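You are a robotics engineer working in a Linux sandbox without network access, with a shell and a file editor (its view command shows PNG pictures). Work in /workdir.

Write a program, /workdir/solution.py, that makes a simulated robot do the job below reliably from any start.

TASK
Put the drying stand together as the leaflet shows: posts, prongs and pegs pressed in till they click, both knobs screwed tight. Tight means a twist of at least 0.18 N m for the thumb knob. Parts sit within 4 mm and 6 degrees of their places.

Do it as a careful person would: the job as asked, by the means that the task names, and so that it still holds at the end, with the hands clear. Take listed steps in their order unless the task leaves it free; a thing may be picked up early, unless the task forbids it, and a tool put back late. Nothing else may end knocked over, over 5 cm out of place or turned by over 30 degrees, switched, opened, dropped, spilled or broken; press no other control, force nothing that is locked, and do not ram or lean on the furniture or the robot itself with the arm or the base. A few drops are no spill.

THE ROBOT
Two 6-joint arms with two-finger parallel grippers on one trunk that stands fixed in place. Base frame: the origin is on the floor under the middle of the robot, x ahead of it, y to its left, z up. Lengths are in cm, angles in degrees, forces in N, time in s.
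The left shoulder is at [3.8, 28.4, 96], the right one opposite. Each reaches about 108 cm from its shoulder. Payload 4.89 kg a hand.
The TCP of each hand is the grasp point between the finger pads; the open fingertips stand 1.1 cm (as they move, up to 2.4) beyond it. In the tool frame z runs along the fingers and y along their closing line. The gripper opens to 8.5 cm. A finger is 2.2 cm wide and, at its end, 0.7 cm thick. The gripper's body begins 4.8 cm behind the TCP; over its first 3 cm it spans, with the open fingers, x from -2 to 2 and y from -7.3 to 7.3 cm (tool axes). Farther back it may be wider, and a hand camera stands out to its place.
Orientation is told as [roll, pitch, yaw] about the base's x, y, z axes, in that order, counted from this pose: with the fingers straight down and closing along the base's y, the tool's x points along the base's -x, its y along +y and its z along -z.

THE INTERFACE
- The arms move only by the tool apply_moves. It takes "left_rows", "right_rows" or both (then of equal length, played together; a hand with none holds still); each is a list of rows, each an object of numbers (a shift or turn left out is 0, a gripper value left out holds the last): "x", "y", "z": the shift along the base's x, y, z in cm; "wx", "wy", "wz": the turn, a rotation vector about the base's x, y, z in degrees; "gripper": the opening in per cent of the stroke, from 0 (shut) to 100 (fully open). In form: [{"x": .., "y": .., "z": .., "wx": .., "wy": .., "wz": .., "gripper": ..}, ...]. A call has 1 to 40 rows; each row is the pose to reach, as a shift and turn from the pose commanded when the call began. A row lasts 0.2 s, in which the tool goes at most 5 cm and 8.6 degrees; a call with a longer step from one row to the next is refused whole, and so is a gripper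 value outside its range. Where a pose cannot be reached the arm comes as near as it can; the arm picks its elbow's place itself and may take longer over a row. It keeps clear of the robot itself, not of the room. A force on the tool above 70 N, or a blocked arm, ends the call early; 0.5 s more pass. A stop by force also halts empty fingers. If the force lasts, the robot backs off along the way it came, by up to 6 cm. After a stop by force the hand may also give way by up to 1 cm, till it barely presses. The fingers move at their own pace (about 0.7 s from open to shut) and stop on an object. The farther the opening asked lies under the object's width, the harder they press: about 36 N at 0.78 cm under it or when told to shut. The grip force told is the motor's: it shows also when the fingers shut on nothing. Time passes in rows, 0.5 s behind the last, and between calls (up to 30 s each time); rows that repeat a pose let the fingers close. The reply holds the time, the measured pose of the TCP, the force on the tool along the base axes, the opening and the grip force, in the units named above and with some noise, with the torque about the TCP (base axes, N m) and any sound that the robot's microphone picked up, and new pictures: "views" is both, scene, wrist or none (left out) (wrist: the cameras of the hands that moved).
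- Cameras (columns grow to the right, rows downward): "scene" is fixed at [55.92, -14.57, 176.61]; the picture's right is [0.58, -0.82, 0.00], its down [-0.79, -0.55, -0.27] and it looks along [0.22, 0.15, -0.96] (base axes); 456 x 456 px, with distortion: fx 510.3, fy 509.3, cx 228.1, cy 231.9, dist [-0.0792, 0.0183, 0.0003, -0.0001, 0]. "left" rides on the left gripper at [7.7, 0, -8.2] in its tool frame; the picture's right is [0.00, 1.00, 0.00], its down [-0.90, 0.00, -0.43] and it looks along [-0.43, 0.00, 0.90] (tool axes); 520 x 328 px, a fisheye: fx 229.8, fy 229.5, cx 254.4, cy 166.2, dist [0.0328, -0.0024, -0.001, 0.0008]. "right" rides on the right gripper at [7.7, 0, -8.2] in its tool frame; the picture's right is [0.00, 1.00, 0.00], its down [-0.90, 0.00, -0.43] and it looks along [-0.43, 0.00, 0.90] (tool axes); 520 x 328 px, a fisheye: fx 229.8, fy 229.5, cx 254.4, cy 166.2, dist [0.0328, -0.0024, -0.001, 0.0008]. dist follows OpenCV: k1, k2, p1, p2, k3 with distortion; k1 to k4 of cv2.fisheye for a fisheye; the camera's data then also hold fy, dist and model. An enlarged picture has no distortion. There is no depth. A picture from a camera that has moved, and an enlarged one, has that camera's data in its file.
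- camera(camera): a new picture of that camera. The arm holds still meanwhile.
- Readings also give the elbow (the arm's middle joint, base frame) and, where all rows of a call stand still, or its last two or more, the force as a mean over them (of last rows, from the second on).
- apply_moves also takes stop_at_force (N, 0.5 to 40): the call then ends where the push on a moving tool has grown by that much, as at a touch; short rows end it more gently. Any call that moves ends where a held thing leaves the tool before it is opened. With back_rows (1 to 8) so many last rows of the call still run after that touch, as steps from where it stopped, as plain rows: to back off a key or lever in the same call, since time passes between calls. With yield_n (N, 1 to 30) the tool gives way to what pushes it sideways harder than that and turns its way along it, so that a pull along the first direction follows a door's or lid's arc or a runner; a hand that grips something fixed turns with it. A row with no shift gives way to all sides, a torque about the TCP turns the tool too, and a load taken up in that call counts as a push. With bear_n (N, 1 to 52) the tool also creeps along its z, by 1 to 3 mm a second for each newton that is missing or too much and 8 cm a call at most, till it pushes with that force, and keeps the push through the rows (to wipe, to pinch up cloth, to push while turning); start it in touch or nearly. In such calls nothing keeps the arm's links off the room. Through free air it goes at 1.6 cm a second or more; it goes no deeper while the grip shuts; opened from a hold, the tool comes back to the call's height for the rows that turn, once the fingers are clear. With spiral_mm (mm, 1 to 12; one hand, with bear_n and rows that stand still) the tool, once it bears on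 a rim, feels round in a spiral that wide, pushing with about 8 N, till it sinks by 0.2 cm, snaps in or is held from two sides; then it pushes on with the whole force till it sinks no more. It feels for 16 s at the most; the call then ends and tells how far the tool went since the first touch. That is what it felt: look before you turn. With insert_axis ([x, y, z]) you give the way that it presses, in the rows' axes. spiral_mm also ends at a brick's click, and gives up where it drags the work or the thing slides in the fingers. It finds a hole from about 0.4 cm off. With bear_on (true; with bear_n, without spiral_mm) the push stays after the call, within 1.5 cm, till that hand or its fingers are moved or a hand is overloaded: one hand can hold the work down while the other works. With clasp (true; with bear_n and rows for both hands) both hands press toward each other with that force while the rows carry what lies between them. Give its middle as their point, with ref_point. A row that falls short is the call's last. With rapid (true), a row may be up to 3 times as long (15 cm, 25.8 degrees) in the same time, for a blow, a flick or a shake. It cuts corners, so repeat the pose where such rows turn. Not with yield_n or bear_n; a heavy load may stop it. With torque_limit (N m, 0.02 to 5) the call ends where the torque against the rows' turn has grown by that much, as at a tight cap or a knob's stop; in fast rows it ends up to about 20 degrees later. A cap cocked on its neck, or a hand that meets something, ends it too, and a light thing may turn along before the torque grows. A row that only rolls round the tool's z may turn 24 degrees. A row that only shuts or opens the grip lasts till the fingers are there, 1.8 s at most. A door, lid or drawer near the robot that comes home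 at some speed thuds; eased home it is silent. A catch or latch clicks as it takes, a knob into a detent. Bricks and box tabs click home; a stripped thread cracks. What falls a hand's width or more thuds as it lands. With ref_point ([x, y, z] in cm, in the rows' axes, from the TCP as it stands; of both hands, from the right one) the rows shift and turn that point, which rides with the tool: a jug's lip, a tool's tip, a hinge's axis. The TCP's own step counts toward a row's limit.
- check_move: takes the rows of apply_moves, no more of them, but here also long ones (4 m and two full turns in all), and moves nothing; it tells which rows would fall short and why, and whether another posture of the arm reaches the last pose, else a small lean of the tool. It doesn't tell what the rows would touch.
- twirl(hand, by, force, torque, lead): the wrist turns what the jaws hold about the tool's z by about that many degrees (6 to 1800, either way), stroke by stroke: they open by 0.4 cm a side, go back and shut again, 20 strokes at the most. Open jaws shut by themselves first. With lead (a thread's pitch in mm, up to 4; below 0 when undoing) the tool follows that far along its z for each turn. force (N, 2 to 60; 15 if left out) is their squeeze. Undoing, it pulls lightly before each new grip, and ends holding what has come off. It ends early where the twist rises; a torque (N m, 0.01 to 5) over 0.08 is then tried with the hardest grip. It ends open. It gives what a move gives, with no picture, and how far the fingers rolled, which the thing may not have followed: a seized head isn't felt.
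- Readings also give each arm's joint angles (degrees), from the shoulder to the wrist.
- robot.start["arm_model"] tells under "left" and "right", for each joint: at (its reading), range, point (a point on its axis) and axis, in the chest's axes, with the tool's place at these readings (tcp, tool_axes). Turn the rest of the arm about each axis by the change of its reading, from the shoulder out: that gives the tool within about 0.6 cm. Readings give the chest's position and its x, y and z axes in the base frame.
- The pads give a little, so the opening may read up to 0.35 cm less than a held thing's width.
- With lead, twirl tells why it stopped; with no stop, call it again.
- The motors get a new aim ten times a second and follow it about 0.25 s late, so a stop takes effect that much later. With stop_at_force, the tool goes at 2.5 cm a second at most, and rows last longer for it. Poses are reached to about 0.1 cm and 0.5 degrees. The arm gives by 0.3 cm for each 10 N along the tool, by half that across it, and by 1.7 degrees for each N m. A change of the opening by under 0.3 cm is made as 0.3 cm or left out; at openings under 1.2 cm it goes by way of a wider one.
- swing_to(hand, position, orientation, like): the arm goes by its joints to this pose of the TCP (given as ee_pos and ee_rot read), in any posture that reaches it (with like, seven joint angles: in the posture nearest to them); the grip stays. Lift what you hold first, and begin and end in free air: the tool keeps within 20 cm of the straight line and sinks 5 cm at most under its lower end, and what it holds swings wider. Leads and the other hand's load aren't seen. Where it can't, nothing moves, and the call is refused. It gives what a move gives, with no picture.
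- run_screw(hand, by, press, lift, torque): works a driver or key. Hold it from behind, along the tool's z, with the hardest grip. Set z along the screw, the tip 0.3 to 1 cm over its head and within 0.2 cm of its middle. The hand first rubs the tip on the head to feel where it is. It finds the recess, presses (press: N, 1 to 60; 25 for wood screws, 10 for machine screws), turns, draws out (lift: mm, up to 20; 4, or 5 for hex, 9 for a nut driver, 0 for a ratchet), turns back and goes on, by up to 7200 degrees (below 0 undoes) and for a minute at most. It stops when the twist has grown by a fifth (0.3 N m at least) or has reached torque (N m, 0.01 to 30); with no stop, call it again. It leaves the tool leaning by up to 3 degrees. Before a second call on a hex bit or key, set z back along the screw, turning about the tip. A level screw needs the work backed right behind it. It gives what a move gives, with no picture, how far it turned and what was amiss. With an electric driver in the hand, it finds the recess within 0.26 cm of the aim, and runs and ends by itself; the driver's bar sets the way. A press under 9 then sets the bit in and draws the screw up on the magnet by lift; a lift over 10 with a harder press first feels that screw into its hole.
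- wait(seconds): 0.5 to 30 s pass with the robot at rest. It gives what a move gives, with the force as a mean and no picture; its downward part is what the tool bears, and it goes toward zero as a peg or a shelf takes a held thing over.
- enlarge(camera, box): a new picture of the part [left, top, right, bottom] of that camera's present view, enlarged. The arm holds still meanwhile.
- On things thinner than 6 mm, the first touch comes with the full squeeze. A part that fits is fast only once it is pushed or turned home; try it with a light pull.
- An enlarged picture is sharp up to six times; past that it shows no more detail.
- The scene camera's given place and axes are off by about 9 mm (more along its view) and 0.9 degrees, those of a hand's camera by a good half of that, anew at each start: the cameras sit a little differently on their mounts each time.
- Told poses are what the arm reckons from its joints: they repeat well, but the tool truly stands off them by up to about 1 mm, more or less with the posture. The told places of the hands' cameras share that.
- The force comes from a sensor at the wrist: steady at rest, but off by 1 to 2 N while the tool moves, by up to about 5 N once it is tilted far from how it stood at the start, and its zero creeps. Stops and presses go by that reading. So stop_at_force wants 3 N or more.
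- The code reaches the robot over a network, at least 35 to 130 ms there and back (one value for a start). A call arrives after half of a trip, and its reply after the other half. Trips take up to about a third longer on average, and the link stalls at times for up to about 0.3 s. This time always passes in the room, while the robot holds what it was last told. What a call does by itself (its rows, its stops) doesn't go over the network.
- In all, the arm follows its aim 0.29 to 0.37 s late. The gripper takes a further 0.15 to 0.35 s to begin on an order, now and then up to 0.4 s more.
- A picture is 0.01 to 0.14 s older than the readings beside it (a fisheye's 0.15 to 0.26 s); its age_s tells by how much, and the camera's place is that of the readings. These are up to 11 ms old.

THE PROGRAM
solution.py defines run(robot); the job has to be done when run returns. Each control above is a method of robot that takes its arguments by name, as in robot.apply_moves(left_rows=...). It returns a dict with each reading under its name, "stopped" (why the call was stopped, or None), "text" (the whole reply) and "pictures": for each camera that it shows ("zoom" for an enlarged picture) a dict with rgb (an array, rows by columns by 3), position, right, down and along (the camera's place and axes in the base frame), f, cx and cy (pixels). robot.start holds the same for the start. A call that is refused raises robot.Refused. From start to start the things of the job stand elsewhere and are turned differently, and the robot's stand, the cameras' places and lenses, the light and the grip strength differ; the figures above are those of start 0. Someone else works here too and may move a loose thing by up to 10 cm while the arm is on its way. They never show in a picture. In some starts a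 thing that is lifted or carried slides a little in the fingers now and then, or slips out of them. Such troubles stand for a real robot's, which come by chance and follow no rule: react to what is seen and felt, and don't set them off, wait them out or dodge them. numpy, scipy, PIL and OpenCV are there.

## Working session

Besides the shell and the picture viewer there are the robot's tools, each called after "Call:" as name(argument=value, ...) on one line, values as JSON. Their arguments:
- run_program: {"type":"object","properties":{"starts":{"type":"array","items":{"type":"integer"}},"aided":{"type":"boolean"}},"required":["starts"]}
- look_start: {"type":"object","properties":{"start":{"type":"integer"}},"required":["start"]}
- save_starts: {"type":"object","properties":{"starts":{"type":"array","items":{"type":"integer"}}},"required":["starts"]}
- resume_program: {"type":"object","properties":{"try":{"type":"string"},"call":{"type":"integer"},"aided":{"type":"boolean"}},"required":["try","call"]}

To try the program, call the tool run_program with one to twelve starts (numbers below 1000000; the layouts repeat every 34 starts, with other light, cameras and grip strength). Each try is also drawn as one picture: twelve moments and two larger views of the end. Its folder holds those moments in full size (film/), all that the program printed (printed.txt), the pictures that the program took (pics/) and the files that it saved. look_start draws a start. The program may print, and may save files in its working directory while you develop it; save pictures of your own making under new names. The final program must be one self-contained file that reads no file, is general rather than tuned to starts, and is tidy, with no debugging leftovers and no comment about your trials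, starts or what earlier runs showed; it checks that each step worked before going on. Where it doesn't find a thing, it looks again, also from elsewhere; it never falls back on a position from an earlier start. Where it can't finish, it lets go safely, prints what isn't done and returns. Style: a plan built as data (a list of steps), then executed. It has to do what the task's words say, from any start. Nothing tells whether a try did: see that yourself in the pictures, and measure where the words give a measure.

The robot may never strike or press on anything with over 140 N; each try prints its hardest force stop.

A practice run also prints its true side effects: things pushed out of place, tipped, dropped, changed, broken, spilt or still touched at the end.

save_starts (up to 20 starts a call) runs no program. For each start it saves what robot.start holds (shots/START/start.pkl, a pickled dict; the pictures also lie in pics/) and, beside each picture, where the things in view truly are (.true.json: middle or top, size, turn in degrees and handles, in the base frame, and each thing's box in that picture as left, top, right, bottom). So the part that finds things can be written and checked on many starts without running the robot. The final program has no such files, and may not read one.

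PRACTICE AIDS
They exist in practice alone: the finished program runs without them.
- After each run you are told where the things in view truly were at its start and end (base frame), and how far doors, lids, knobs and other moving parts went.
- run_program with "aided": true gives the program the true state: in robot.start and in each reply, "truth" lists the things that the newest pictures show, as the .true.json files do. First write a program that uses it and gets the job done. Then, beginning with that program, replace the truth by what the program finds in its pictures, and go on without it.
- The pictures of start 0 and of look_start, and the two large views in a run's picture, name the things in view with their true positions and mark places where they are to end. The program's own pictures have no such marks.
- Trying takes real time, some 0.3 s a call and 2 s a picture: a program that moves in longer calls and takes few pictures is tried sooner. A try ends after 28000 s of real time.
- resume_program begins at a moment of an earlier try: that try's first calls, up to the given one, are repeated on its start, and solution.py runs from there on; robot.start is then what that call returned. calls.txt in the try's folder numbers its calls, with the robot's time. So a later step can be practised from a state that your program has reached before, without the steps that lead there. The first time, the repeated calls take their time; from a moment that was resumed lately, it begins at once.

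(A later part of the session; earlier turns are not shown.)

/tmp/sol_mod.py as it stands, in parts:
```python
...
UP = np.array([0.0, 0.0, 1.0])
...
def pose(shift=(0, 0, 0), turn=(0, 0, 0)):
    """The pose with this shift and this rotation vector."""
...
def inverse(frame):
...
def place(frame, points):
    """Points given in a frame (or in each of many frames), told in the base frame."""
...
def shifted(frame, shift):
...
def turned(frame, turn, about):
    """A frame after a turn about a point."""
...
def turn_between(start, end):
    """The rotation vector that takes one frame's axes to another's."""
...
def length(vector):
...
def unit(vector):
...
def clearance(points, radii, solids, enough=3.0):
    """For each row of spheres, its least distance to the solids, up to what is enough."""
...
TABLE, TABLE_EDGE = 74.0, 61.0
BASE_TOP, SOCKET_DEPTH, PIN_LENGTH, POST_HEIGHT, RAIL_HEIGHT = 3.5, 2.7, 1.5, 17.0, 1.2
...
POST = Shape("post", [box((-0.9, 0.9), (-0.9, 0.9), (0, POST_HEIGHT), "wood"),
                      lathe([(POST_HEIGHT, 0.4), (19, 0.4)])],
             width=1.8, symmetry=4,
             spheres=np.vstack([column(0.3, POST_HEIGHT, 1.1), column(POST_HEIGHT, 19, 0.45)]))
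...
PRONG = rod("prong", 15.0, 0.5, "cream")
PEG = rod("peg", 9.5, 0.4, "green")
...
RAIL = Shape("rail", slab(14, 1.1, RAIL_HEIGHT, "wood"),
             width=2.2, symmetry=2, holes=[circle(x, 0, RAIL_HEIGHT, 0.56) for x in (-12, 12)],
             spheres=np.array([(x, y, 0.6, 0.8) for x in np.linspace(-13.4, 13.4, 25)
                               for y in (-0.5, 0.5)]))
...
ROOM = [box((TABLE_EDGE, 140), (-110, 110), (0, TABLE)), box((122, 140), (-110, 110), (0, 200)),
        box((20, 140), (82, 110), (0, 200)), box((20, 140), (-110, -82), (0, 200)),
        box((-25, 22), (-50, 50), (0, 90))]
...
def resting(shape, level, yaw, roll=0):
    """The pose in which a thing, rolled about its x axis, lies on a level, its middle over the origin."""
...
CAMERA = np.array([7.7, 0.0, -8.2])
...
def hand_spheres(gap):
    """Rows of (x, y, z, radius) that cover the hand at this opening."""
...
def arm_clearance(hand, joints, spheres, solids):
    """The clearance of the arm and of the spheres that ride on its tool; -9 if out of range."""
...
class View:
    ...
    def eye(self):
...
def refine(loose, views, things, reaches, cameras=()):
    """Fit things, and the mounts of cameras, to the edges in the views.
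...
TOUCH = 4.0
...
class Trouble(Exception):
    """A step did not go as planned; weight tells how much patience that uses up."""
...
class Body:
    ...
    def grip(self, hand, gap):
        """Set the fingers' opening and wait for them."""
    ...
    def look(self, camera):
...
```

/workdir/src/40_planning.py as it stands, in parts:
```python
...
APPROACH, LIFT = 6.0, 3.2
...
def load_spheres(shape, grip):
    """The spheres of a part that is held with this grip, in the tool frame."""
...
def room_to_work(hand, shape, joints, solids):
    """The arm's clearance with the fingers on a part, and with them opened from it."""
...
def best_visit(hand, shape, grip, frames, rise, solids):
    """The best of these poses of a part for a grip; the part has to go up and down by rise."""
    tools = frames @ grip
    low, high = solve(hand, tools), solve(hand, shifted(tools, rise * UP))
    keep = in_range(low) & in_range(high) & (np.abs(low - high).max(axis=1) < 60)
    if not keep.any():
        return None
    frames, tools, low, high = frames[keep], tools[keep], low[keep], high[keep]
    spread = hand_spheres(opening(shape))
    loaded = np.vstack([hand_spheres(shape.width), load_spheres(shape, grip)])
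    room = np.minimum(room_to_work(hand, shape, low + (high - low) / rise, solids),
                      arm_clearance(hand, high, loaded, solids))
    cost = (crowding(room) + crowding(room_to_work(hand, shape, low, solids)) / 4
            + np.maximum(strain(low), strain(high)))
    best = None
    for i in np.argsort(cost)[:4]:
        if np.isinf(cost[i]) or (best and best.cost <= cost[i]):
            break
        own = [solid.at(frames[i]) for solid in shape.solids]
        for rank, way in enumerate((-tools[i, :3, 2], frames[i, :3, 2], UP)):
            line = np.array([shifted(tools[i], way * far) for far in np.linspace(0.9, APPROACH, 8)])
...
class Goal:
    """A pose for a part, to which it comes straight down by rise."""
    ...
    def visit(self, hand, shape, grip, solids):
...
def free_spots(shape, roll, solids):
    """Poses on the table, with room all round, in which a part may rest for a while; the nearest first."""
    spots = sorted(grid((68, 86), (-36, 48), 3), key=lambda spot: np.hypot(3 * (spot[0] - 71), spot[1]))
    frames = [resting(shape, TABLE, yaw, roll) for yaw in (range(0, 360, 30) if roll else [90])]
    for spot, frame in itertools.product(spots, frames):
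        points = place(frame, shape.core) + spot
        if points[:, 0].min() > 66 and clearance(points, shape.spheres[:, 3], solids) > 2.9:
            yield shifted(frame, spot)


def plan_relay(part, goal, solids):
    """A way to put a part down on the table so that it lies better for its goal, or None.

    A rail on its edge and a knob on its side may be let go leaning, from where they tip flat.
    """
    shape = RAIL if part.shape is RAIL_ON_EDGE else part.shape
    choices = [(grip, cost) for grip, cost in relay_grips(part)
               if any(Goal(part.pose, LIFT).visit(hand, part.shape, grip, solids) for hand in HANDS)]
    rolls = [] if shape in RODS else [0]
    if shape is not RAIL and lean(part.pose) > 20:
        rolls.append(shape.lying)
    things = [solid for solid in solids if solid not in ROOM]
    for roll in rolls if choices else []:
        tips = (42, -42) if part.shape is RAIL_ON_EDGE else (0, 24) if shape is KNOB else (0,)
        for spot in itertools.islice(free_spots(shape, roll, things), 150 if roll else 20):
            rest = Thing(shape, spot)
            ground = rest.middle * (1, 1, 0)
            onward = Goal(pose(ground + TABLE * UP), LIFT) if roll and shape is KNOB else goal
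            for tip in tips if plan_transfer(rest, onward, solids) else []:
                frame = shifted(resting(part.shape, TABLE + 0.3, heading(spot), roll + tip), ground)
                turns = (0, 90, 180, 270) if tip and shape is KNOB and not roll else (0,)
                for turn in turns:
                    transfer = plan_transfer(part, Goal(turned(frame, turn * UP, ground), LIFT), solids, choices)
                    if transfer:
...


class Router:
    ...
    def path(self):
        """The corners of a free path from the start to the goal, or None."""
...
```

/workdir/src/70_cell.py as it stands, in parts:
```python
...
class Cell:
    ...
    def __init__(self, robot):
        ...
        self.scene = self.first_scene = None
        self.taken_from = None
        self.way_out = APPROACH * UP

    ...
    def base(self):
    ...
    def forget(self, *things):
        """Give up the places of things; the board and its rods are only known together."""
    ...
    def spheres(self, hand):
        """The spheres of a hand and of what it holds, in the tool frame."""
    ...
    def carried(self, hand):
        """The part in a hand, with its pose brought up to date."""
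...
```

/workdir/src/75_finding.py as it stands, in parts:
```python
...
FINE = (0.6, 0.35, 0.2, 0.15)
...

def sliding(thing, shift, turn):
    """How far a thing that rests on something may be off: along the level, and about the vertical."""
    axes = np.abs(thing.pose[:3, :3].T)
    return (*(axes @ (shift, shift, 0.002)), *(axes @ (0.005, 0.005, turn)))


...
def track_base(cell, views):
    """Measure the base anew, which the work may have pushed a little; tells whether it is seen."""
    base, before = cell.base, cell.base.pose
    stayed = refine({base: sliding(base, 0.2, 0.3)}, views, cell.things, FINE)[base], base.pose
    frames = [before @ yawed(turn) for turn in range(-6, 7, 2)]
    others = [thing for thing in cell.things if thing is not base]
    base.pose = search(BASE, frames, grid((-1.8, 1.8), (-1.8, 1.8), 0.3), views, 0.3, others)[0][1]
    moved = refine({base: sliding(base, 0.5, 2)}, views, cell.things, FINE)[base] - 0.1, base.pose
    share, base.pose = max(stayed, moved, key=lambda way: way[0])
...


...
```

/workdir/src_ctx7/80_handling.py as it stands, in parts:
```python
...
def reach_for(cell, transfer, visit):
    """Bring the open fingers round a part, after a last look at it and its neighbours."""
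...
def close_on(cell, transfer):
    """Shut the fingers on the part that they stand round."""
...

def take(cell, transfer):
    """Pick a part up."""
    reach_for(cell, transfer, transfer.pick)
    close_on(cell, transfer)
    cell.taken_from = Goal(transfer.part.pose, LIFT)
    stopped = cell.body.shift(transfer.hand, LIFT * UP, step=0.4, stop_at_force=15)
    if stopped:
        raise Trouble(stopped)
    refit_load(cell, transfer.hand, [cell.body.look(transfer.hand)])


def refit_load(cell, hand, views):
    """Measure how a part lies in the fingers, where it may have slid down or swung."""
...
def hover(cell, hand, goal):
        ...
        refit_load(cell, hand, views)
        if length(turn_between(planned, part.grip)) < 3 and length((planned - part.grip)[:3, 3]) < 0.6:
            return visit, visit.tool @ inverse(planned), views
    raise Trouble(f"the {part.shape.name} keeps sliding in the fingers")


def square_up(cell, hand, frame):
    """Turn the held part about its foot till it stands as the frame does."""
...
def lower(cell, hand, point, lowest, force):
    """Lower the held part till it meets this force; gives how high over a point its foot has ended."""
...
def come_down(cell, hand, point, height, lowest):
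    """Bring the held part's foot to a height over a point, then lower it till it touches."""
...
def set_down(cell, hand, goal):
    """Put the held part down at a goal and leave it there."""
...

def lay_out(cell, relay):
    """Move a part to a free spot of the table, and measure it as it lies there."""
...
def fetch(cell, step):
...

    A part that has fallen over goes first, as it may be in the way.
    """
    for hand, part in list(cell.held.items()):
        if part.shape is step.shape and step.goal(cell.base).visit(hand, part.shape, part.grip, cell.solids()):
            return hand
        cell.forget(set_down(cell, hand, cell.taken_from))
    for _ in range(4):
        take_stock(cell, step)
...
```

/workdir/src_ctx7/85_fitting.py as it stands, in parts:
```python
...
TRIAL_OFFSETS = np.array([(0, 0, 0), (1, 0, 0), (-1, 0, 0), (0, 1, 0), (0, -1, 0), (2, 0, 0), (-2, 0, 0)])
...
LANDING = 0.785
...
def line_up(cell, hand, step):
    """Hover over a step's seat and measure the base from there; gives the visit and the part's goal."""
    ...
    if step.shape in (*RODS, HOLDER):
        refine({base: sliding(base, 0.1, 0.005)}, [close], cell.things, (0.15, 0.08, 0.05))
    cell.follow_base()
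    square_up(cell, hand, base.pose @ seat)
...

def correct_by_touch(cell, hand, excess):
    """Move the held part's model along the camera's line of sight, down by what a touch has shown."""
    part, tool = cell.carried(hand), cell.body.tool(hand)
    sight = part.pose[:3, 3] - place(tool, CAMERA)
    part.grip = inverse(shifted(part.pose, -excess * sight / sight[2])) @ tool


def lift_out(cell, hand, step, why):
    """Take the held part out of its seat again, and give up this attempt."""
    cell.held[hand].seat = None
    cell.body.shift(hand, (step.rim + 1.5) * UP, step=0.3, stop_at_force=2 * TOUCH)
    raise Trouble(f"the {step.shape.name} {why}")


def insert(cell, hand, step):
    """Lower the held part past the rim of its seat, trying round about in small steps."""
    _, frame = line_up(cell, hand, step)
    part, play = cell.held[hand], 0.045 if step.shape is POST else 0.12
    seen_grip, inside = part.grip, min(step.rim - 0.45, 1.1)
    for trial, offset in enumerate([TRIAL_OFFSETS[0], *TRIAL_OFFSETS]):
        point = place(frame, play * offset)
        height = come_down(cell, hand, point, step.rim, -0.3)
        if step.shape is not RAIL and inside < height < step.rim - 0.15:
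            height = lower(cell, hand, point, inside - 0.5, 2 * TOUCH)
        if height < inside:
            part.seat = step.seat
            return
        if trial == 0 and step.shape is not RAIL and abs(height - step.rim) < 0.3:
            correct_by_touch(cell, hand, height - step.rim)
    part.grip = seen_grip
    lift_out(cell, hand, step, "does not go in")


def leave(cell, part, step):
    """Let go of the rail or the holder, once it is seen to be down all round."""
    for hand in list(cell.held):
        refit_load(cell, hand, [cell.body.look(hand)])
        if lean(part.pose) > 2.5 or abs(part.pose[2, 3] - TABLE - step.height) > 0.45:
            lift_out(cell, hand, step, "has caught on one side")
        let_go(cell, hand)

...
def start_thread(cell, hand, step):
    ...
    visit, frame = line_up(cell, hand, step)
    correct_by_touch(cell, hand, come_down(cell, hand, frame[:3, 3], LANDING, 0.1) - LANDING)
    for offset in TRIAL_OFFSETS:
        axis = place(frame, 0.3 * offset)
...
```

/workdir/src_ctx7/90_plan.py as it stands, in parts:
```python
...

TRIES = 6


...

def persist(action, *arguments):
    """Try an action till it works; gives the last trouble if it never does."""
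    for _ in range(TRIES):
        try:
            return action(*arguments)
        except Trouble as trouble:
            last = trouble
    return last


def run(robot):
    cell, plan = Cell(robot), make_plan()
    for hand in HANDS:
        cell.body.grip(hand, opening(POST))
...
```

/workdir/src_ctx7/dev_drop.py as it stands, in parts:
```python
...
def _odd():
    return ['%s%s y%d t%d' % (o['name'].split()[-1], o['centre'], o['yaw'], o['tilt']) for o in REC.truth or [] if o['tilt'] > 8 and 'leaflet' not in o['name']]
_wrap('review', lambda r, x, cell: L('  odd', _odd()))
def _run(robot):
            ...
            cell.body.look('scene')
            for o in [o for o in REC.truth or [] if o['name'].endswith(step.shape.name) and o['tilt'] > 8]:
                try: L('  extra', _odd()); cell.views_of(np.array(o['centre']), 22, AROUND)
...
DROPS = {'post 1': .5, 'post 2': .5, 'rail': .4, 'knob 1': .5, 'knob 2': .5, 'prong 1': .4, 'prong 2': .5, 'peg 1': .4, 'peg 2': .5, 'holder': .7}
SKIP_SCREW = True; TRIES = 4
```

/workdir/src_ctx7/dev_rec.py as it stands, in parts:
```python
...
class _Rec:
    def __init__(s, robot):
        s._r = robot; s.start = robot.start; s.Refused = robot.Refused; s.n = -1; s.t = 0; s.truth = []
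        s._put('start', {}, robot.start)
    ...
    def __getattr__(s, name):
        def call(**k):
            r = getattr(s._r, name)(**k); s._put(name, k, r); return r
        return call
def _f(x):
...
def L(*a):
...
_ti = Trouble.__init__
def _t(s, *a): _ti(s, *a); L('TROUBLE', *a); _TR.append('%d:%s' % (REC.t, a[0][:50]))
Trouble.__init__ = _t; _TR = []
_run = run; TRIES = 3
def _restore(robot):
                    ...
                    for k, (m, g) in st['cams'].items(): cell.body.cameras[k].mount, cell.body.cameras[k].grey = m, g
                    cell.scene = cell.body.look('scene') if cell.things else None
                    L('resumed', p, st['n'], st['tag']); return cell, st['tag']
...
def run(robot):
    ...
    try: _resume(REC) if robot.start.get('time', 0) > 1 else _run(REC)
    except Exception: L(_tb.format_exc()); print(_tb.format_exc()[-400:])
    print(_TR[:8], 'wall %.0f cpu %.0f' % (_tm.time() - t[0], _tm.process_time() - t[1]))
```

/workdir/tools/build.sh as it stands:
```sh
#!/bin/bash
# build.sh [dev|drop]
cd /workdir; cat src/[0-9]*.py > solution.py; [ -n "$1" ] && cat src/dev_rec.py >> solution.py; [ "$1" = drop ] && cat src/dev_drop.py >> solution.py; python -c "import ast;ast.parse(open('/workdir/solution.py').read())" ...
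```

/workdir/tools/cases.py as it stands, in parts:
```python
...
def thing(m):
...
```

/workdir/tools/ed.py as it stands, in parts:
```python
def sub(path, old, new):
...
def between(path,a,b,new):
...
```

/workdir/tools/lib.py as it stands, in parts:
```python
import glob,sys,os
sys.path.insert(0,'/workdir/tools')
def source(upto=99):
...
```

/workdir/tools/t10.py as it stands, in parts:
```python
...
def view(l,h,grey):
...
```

```bash
cd /workdir; cp -r src src_ctx8; cat > /tmp/e1.py <<'EOF'
import sys; sys.path.insert(0,'/workdir/tools')
from ed import *
# 1 persist
sub('90_plan.py','TRIES = 6\n','PATIENCE = 8\n')
between('90_plan.py','def persist(','def run(','''def persist(action, *arguments):
    """Try an action till it works; gives the last trouble if patience runs out first."""
    patience = PATIENCE
    while True:
        try:
            return action(*arguments)
        except Trouble as trouble:
            patience -= trouble.weight
            if patience <= 0:
                return trouble


''')
sub('90_plan.py','''        set_down(cell, hand, cell.taken_from)
''','''        put_back(cell, hand)
''')
# 2 best_visit
sub('40_planning.py','''    loaded = np.vstack([hand_spheres(shape.width), load_spheres(shape, grip)])
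    room = np.minimum(room_to_work(hand, shape, low + (high - low) / rise, solids),
                      arm_clearance(hand, high, loaded, solids))
''','''    room = np.min([room_to_work(hand, shape, low + (high - low) / rise, solids),
                   arm_clearance(hand, high, hand_spheres(shape.width), solids),
                   np.maximum(0.2, arm_clearance(hand, high, load_spheres(shape, grip), solids))], axis=0)
''')
# 3 take
sub('80_handling.py','''def take(cell, transfer):
    """Pick a part up."""
    reach_for(cell, transfer, transfer.pick)
    close_on(cell, transfer)
    cell.taken_from = Goal(transfer.part.pose, LIFT)
    stopped = cell.body.shift(transfer.hand, LIFT * UP, step=0.4, stop_at_force=15)
    if stopped:
        raise Trouble(stopped)
    refit_load(cell, transfer.hand, [cell.body.look(transfer.hand)])
''','''def has_slid(part, grip, limit):
    """Whether a held part has swung, or slid by over a limit, since it was held with this grip."""
    return length(turn_between(grip, part.grip)) > 3 or length((grip - part.grip)[:3, 3]) > limit


def take(cell, transfer):
    """Pick a part up, and see that it has come along."""
    hand, part = transfer.hand, transfer.part
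    reach_for(cell, transfer, transfer.pick)
    close_on(cell, transfer)
    cell.taken_from, cell.attempts = Goal(part.pose, LIFT), 1
    stopped = cell.body.shift(hand, LIFT * UP, step=0.4, stop_at_force=15)
    if stopped:
        raise Trouble(stopped)
    refit_load(cell, hand, [cell.body.look(hand)])
    if not has_slid(part, transfer.grip, 1.0):
        part.grip = transfer.grip
''')
sub('80_handling.py','''        if length(turn_between(planned, part.grip)) < 3 and length((planned - part.grip)[:3, 3]) < 0.6:
            return visit, visit.tool @ inverse(planned), views
    raise Trouble(f"the {part.shape.name} keeps sliding in the fingers")
''','''        if not has_slid(part, planned, 0.6):
            break
    return visit, visit.tool @ inverse(planned), views
''')
sub('80_handling.py','''def lay_out(cell, relay):''','''def put_back(cell, hand):
    """Put the held part where it was taken from or, if its grip does not allow that, on the table."""
    part, solids = cell.held[hand], cell.solids()
    rolls = [0] * (part.shape not in (PRONG, PEG)) + [part.shape.lying] * (part.shape.name != "rail")
    spots = (Goal(spot, LIFT) for roll in rolls
             for spot in itertools.islice(free_spots(part.shape, roll, solids), 100))
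    for goal in itertools.chain([cell.taken_from], spots):
        if goal.visit(hand, part.shape, part.grip, solids):
            cell.forget(set_down(cell, hand, goal))
            return
    raise Trouble(f"no place to put the {part.shape.name} down")


def lay_out(cell, relay):''')
sub('80_handling.py','''    A part that has fallen over goes first, as it may be in the way.
    """
    for hand, part in list(cell.held.items()):
        if part.shape is step.shape and step.goal(cell.base).visit(hand, part.shape, part.grip, cell.solids()):
            return hand
        cell.forget(set_down(cell, hand, cell.taken_from))
''','''    A grip that has not done after three attempts is taken anew.  A part that has fallen over
    goes first, as it may be in the way.
    """
    for hand, part in list(cell.held.items()):
        cell.attempts += 1
        if (cell.attempts % 4 and part.shape is step.shape
                and step.goal(cell.base).visit(hand, part.shape, part.grip, cell.solids())):
            return hand
        put_back(cell, hand)
''')
sub('70_cell.py','''        self.taken_from = None
''','''        self.taken_from, self.attempts = None, 0
''')
sub('40_planning.py','''    frames = [resting(shape, TABLE, yaw, roll) for yaw in (range(0, 360, 30) if roll else [90])]
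''','''    frames = [resting(shape, TABLE, yaw, roll) for yaw in (range(0, 360, 30) if roll else [90])]
    things = [solid for solid in solids if solid not in ROOM]
''')
sub('40_planning.py','clearance(points, shape.spheres[:, 3], solids) > 2.9','clearance(points, shape.spheres[:, 3], things) > 2.9')
sub('40_planning.py','''    things = [solid for solid in solids if solid not in ROOM]
    for roll in rolls''','''    for roll in rolls''')
sub('40_planning.py','free_spots(shape, roll, things), 150','free_spots(shape, roll, solids), 150')
# 4 insert
between('85_fitting.py','def correct_by_touch(','def lift_out(','''def correct_by_touch(cell, hand, excess):
    """Correct the held part's model by a touch that has shown its foot to be lower by excess.

    The error lies mostly along the camera's line of sight, and a long part swings with it.
    """
    part, tool = cell.carried(hand), cell.body.tool(hand)
    foot = part.pose[:3, 3]
    sight, lever = unit(foot - place(tool, CAMERA)), foot - place(part.pose, part.hinge)
    shift = -excess * (sight[2] * sight + 0.04 * UP) / (sight[2] ** 2 + 0.04)
    swing = np.degrees(np.cross(lever, shift)) / (lever @ lever + 36)
    part.grip = inverse(shifted(turned(part.pose, swing, foot), shift)) @ tool


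''')
between('85_fitting.py','def insert(','def leave(','''def insert(cell, hand, step):
    """Lower the held part past the rim of its seat, trying round about in small steps."""
    _, frame = line_up(cell, hand, step)
    part, play = cell.held[hand], 0.045 if step.shape is POST else 0.12
    seen_grip, inside = part.grip, min(step.rim - 0.45, 1.1)
    points = itertools.cycle(place(frame, play * TRIAL_OFFSETS))
    point = next(points)
    for trial in range(len(TRIAL_OFFSETS) + 2):
        height = come_down(cell, hand, point, step.rim, -0.3)
        if step.shape is not RAIL and inside < height < step.rim - 0.15:
            height = lower(cell, hand, point, inside - 0.5, 2 * TOUCH)
        if height < inside:
            part.seat = step.seat
            return
        excess = height - step.rim
        if step.shape is not RAIL and (0.15 if trial else 0) <= abs(excess) < 1.1:
            correct_by_touch(cell, hand, excess)
            cell.body.shift(hand, (0.7 - min(excess, 0)) * UP, step=0.3, stop_at_force=2 * TOUCH)
            square_up(cell, hand, frame)
        else:
            point = next(points)
    part.grip = seen_grip
    lift_out(cell, hand, step, "does not go in")


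''')
# 7
sub('85_fitting.py','''    correct_by_touch(cell, hand, come_down(cell, hand, frame[:3, 3], LANDING, 0.1) - LANDING)
''','''    excess = come_down(cell, hand, frame[:3, 3], LANDING, 0.1) - LANDING
    if abs(excess) < 0.3:
        correct_by_touch(cell, hand, excess)
''')
# 5 grazing
sub('75_finding.py','''def sliding(thing, shift, turn):
    """How far a thing that rests on something may be off: along the level, and about the vertical."""
    axes = np.abs(thing.pose[:3, :3].T)
    return (*(axes @ (shift, shift, 0.002)), *(axes @ (0.005, 0.005, turn)))
''','''def sliding(thing, shift, turn, rise=0.002):
    """How far a thing that rests on something may be off: along the level, and about the vertical."""
    axes = np.abs(thing.pose[:3, :3].T)
    return (*(axes @ (shift, shift, rise)), *(axes @ (0.005, 0.005, turn)))


def grazing(views):
    """How far the base may seem raised or sunk: seen from low down, that would pass for a shift."""
    return max(0.002, 0.2 * (1 - (max(view.eye[2] for view in views) - TABLE - BASE_TOP) / 14))
''')
sub('75_finding.py','''    base, before = cell.base, cell.base.pose
    stayed = refine({base: sliding(base, 0.2, 0.3)}, views, cell.things, FINE)[base], base.pose
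''','''    base, rise = cell.base, grazing(views)
    base.pose = before = shifted(base.pose, (TABLE - base.pose[2, 3]) * UP)
    stayed = refine({base: sliding(base, 0.2, 0.3, rise)}, views, cell.things, FINE)[base], base.pose
''')
sub('75_finding.py','refine({base: sliding(base, 0.5, 2)}, views','refine({base: sliding(base, 0.5, 2, rise)}, views')
sub('85_fitting.py','''        refine({base: sliding(base, 0.1, 0.005)}, [close], cell.things, (0.15, 0.08, 0.05))
''','''        loose = sliding(base, 0.1, 0.005, grazing([close]))
        refine({base: loose}, [close], cell.things, (0.15, 0.08, 0.05))
''')
# dev
sub('dev_rec.py','''def _t(s, *a): _ti(s, *a); L(''','''def _t(s, *a, **k): _ti(s, *a, **k); L(''')
sub('dev_rec.py','_run = run; TRIES = 3','_run = run; CAP = 3600\nclass _Cap(Exception): pass')
sub('dev_rec.py','''        def call(**k):
''','''        def call(**k):
            if _tm.time() - s.t0 > CAP: raise _Cap('wall cap')
''')
sub('dev_rec.py','s.n = -1; s.t = 0;','s.n = -1; s.t0 = _tm.time(); s.t = 0;')
sub('dev_rec.py',"cell.scene = cell.body.look('scene') if cell.things else None","cell.scene = cell.first_scene = cell.body.look('scene') if cell.things else None")
sub('dev_rec.py',"    except Exception: L(","    except _Cap: print('CAP')\n    except Exception: L(")
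sub('dev_drop.py',"if o['tilt'] > 8 and 'leaflet'","if o.get('tilt', 0) > 8 and 'leaflet'")
sub('dev_drop.py',"and o['tilt'] > 8]:","and o.get('tilt', 0) > 8]:")
sub('dev_drop.py','TRIES = 4','PATIENCE = 6')
sub('dev_rec.py',"o['yaw'], o['tilt'])","o.get('yaw', 0), o.get('tilt', 0))")
EOF
python /tmp/e1.py && tools/build.sh dev && awk 'length>110{print FILENAME": "FNR": "length}' src/[0-9]*.py
```

```text
2402 solution.py
src/40_planning.py: 241: 113
src/50_vision.py: 100: 111
src/75_finding.py: 129: 111
src/75_finding.py: 226: 111
src/75_finding.py: 229: 118
```

```bash
cd /workdir; ls runs | tr '\n' ' '; echo; df -h . | tail -1; cat tools/lg.sh; nproc; free -g | head -2
```

```text
003_start0 004_start0 005_start0 006_start0 007_start0 008_start0 009_start0 010_start0 011_start0 012_start0 013_start0 014_start0 014_start1 015_start1 015_start10 015_start13 015_start15 015_start17 015_start2 015_start22 015_start4 015_start6 015_start8 016_start35 016_start38 016_start42 016_start44 016_start47 016_start51 017_start0 017_start2 017_start8 018_start0 018_start13 018_start2 018_start8 019_start0 020_start0 020_start10 020_start17 020_start8 021_start1 021_start10 021_start12 021_start13 021_start15 021_start2 021_start3 021_start4 021_start5 021_start6 021_start7 021_start9 023_start68 023_start73 023_start75 023_start76 023_start78 023_start79 023_start82 023_start84 023_start86 023_start87 023_start89 023_start91 
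/dev/vda        252G  5.1G   77G   7% /
#!/bin/bash
# lg.sh RUN from to : log lines between two calls
awk -v a=$2 -v b=$3 '$1>=a && $1<=b' /workdir/runs/$1/log.txt | grep -v "plan .* None" | cut -c1-${4:-190}
2
               total        used        free      shared  buff/cache   available
Mem:               3           0           3           0           0           3
```

```bash
cd /workdir; sed -i 's/CAP = 3600/CAP = 6000/' src/dev_rec.py; tools/build.sh dev
```

```text
2402 solution.py
```

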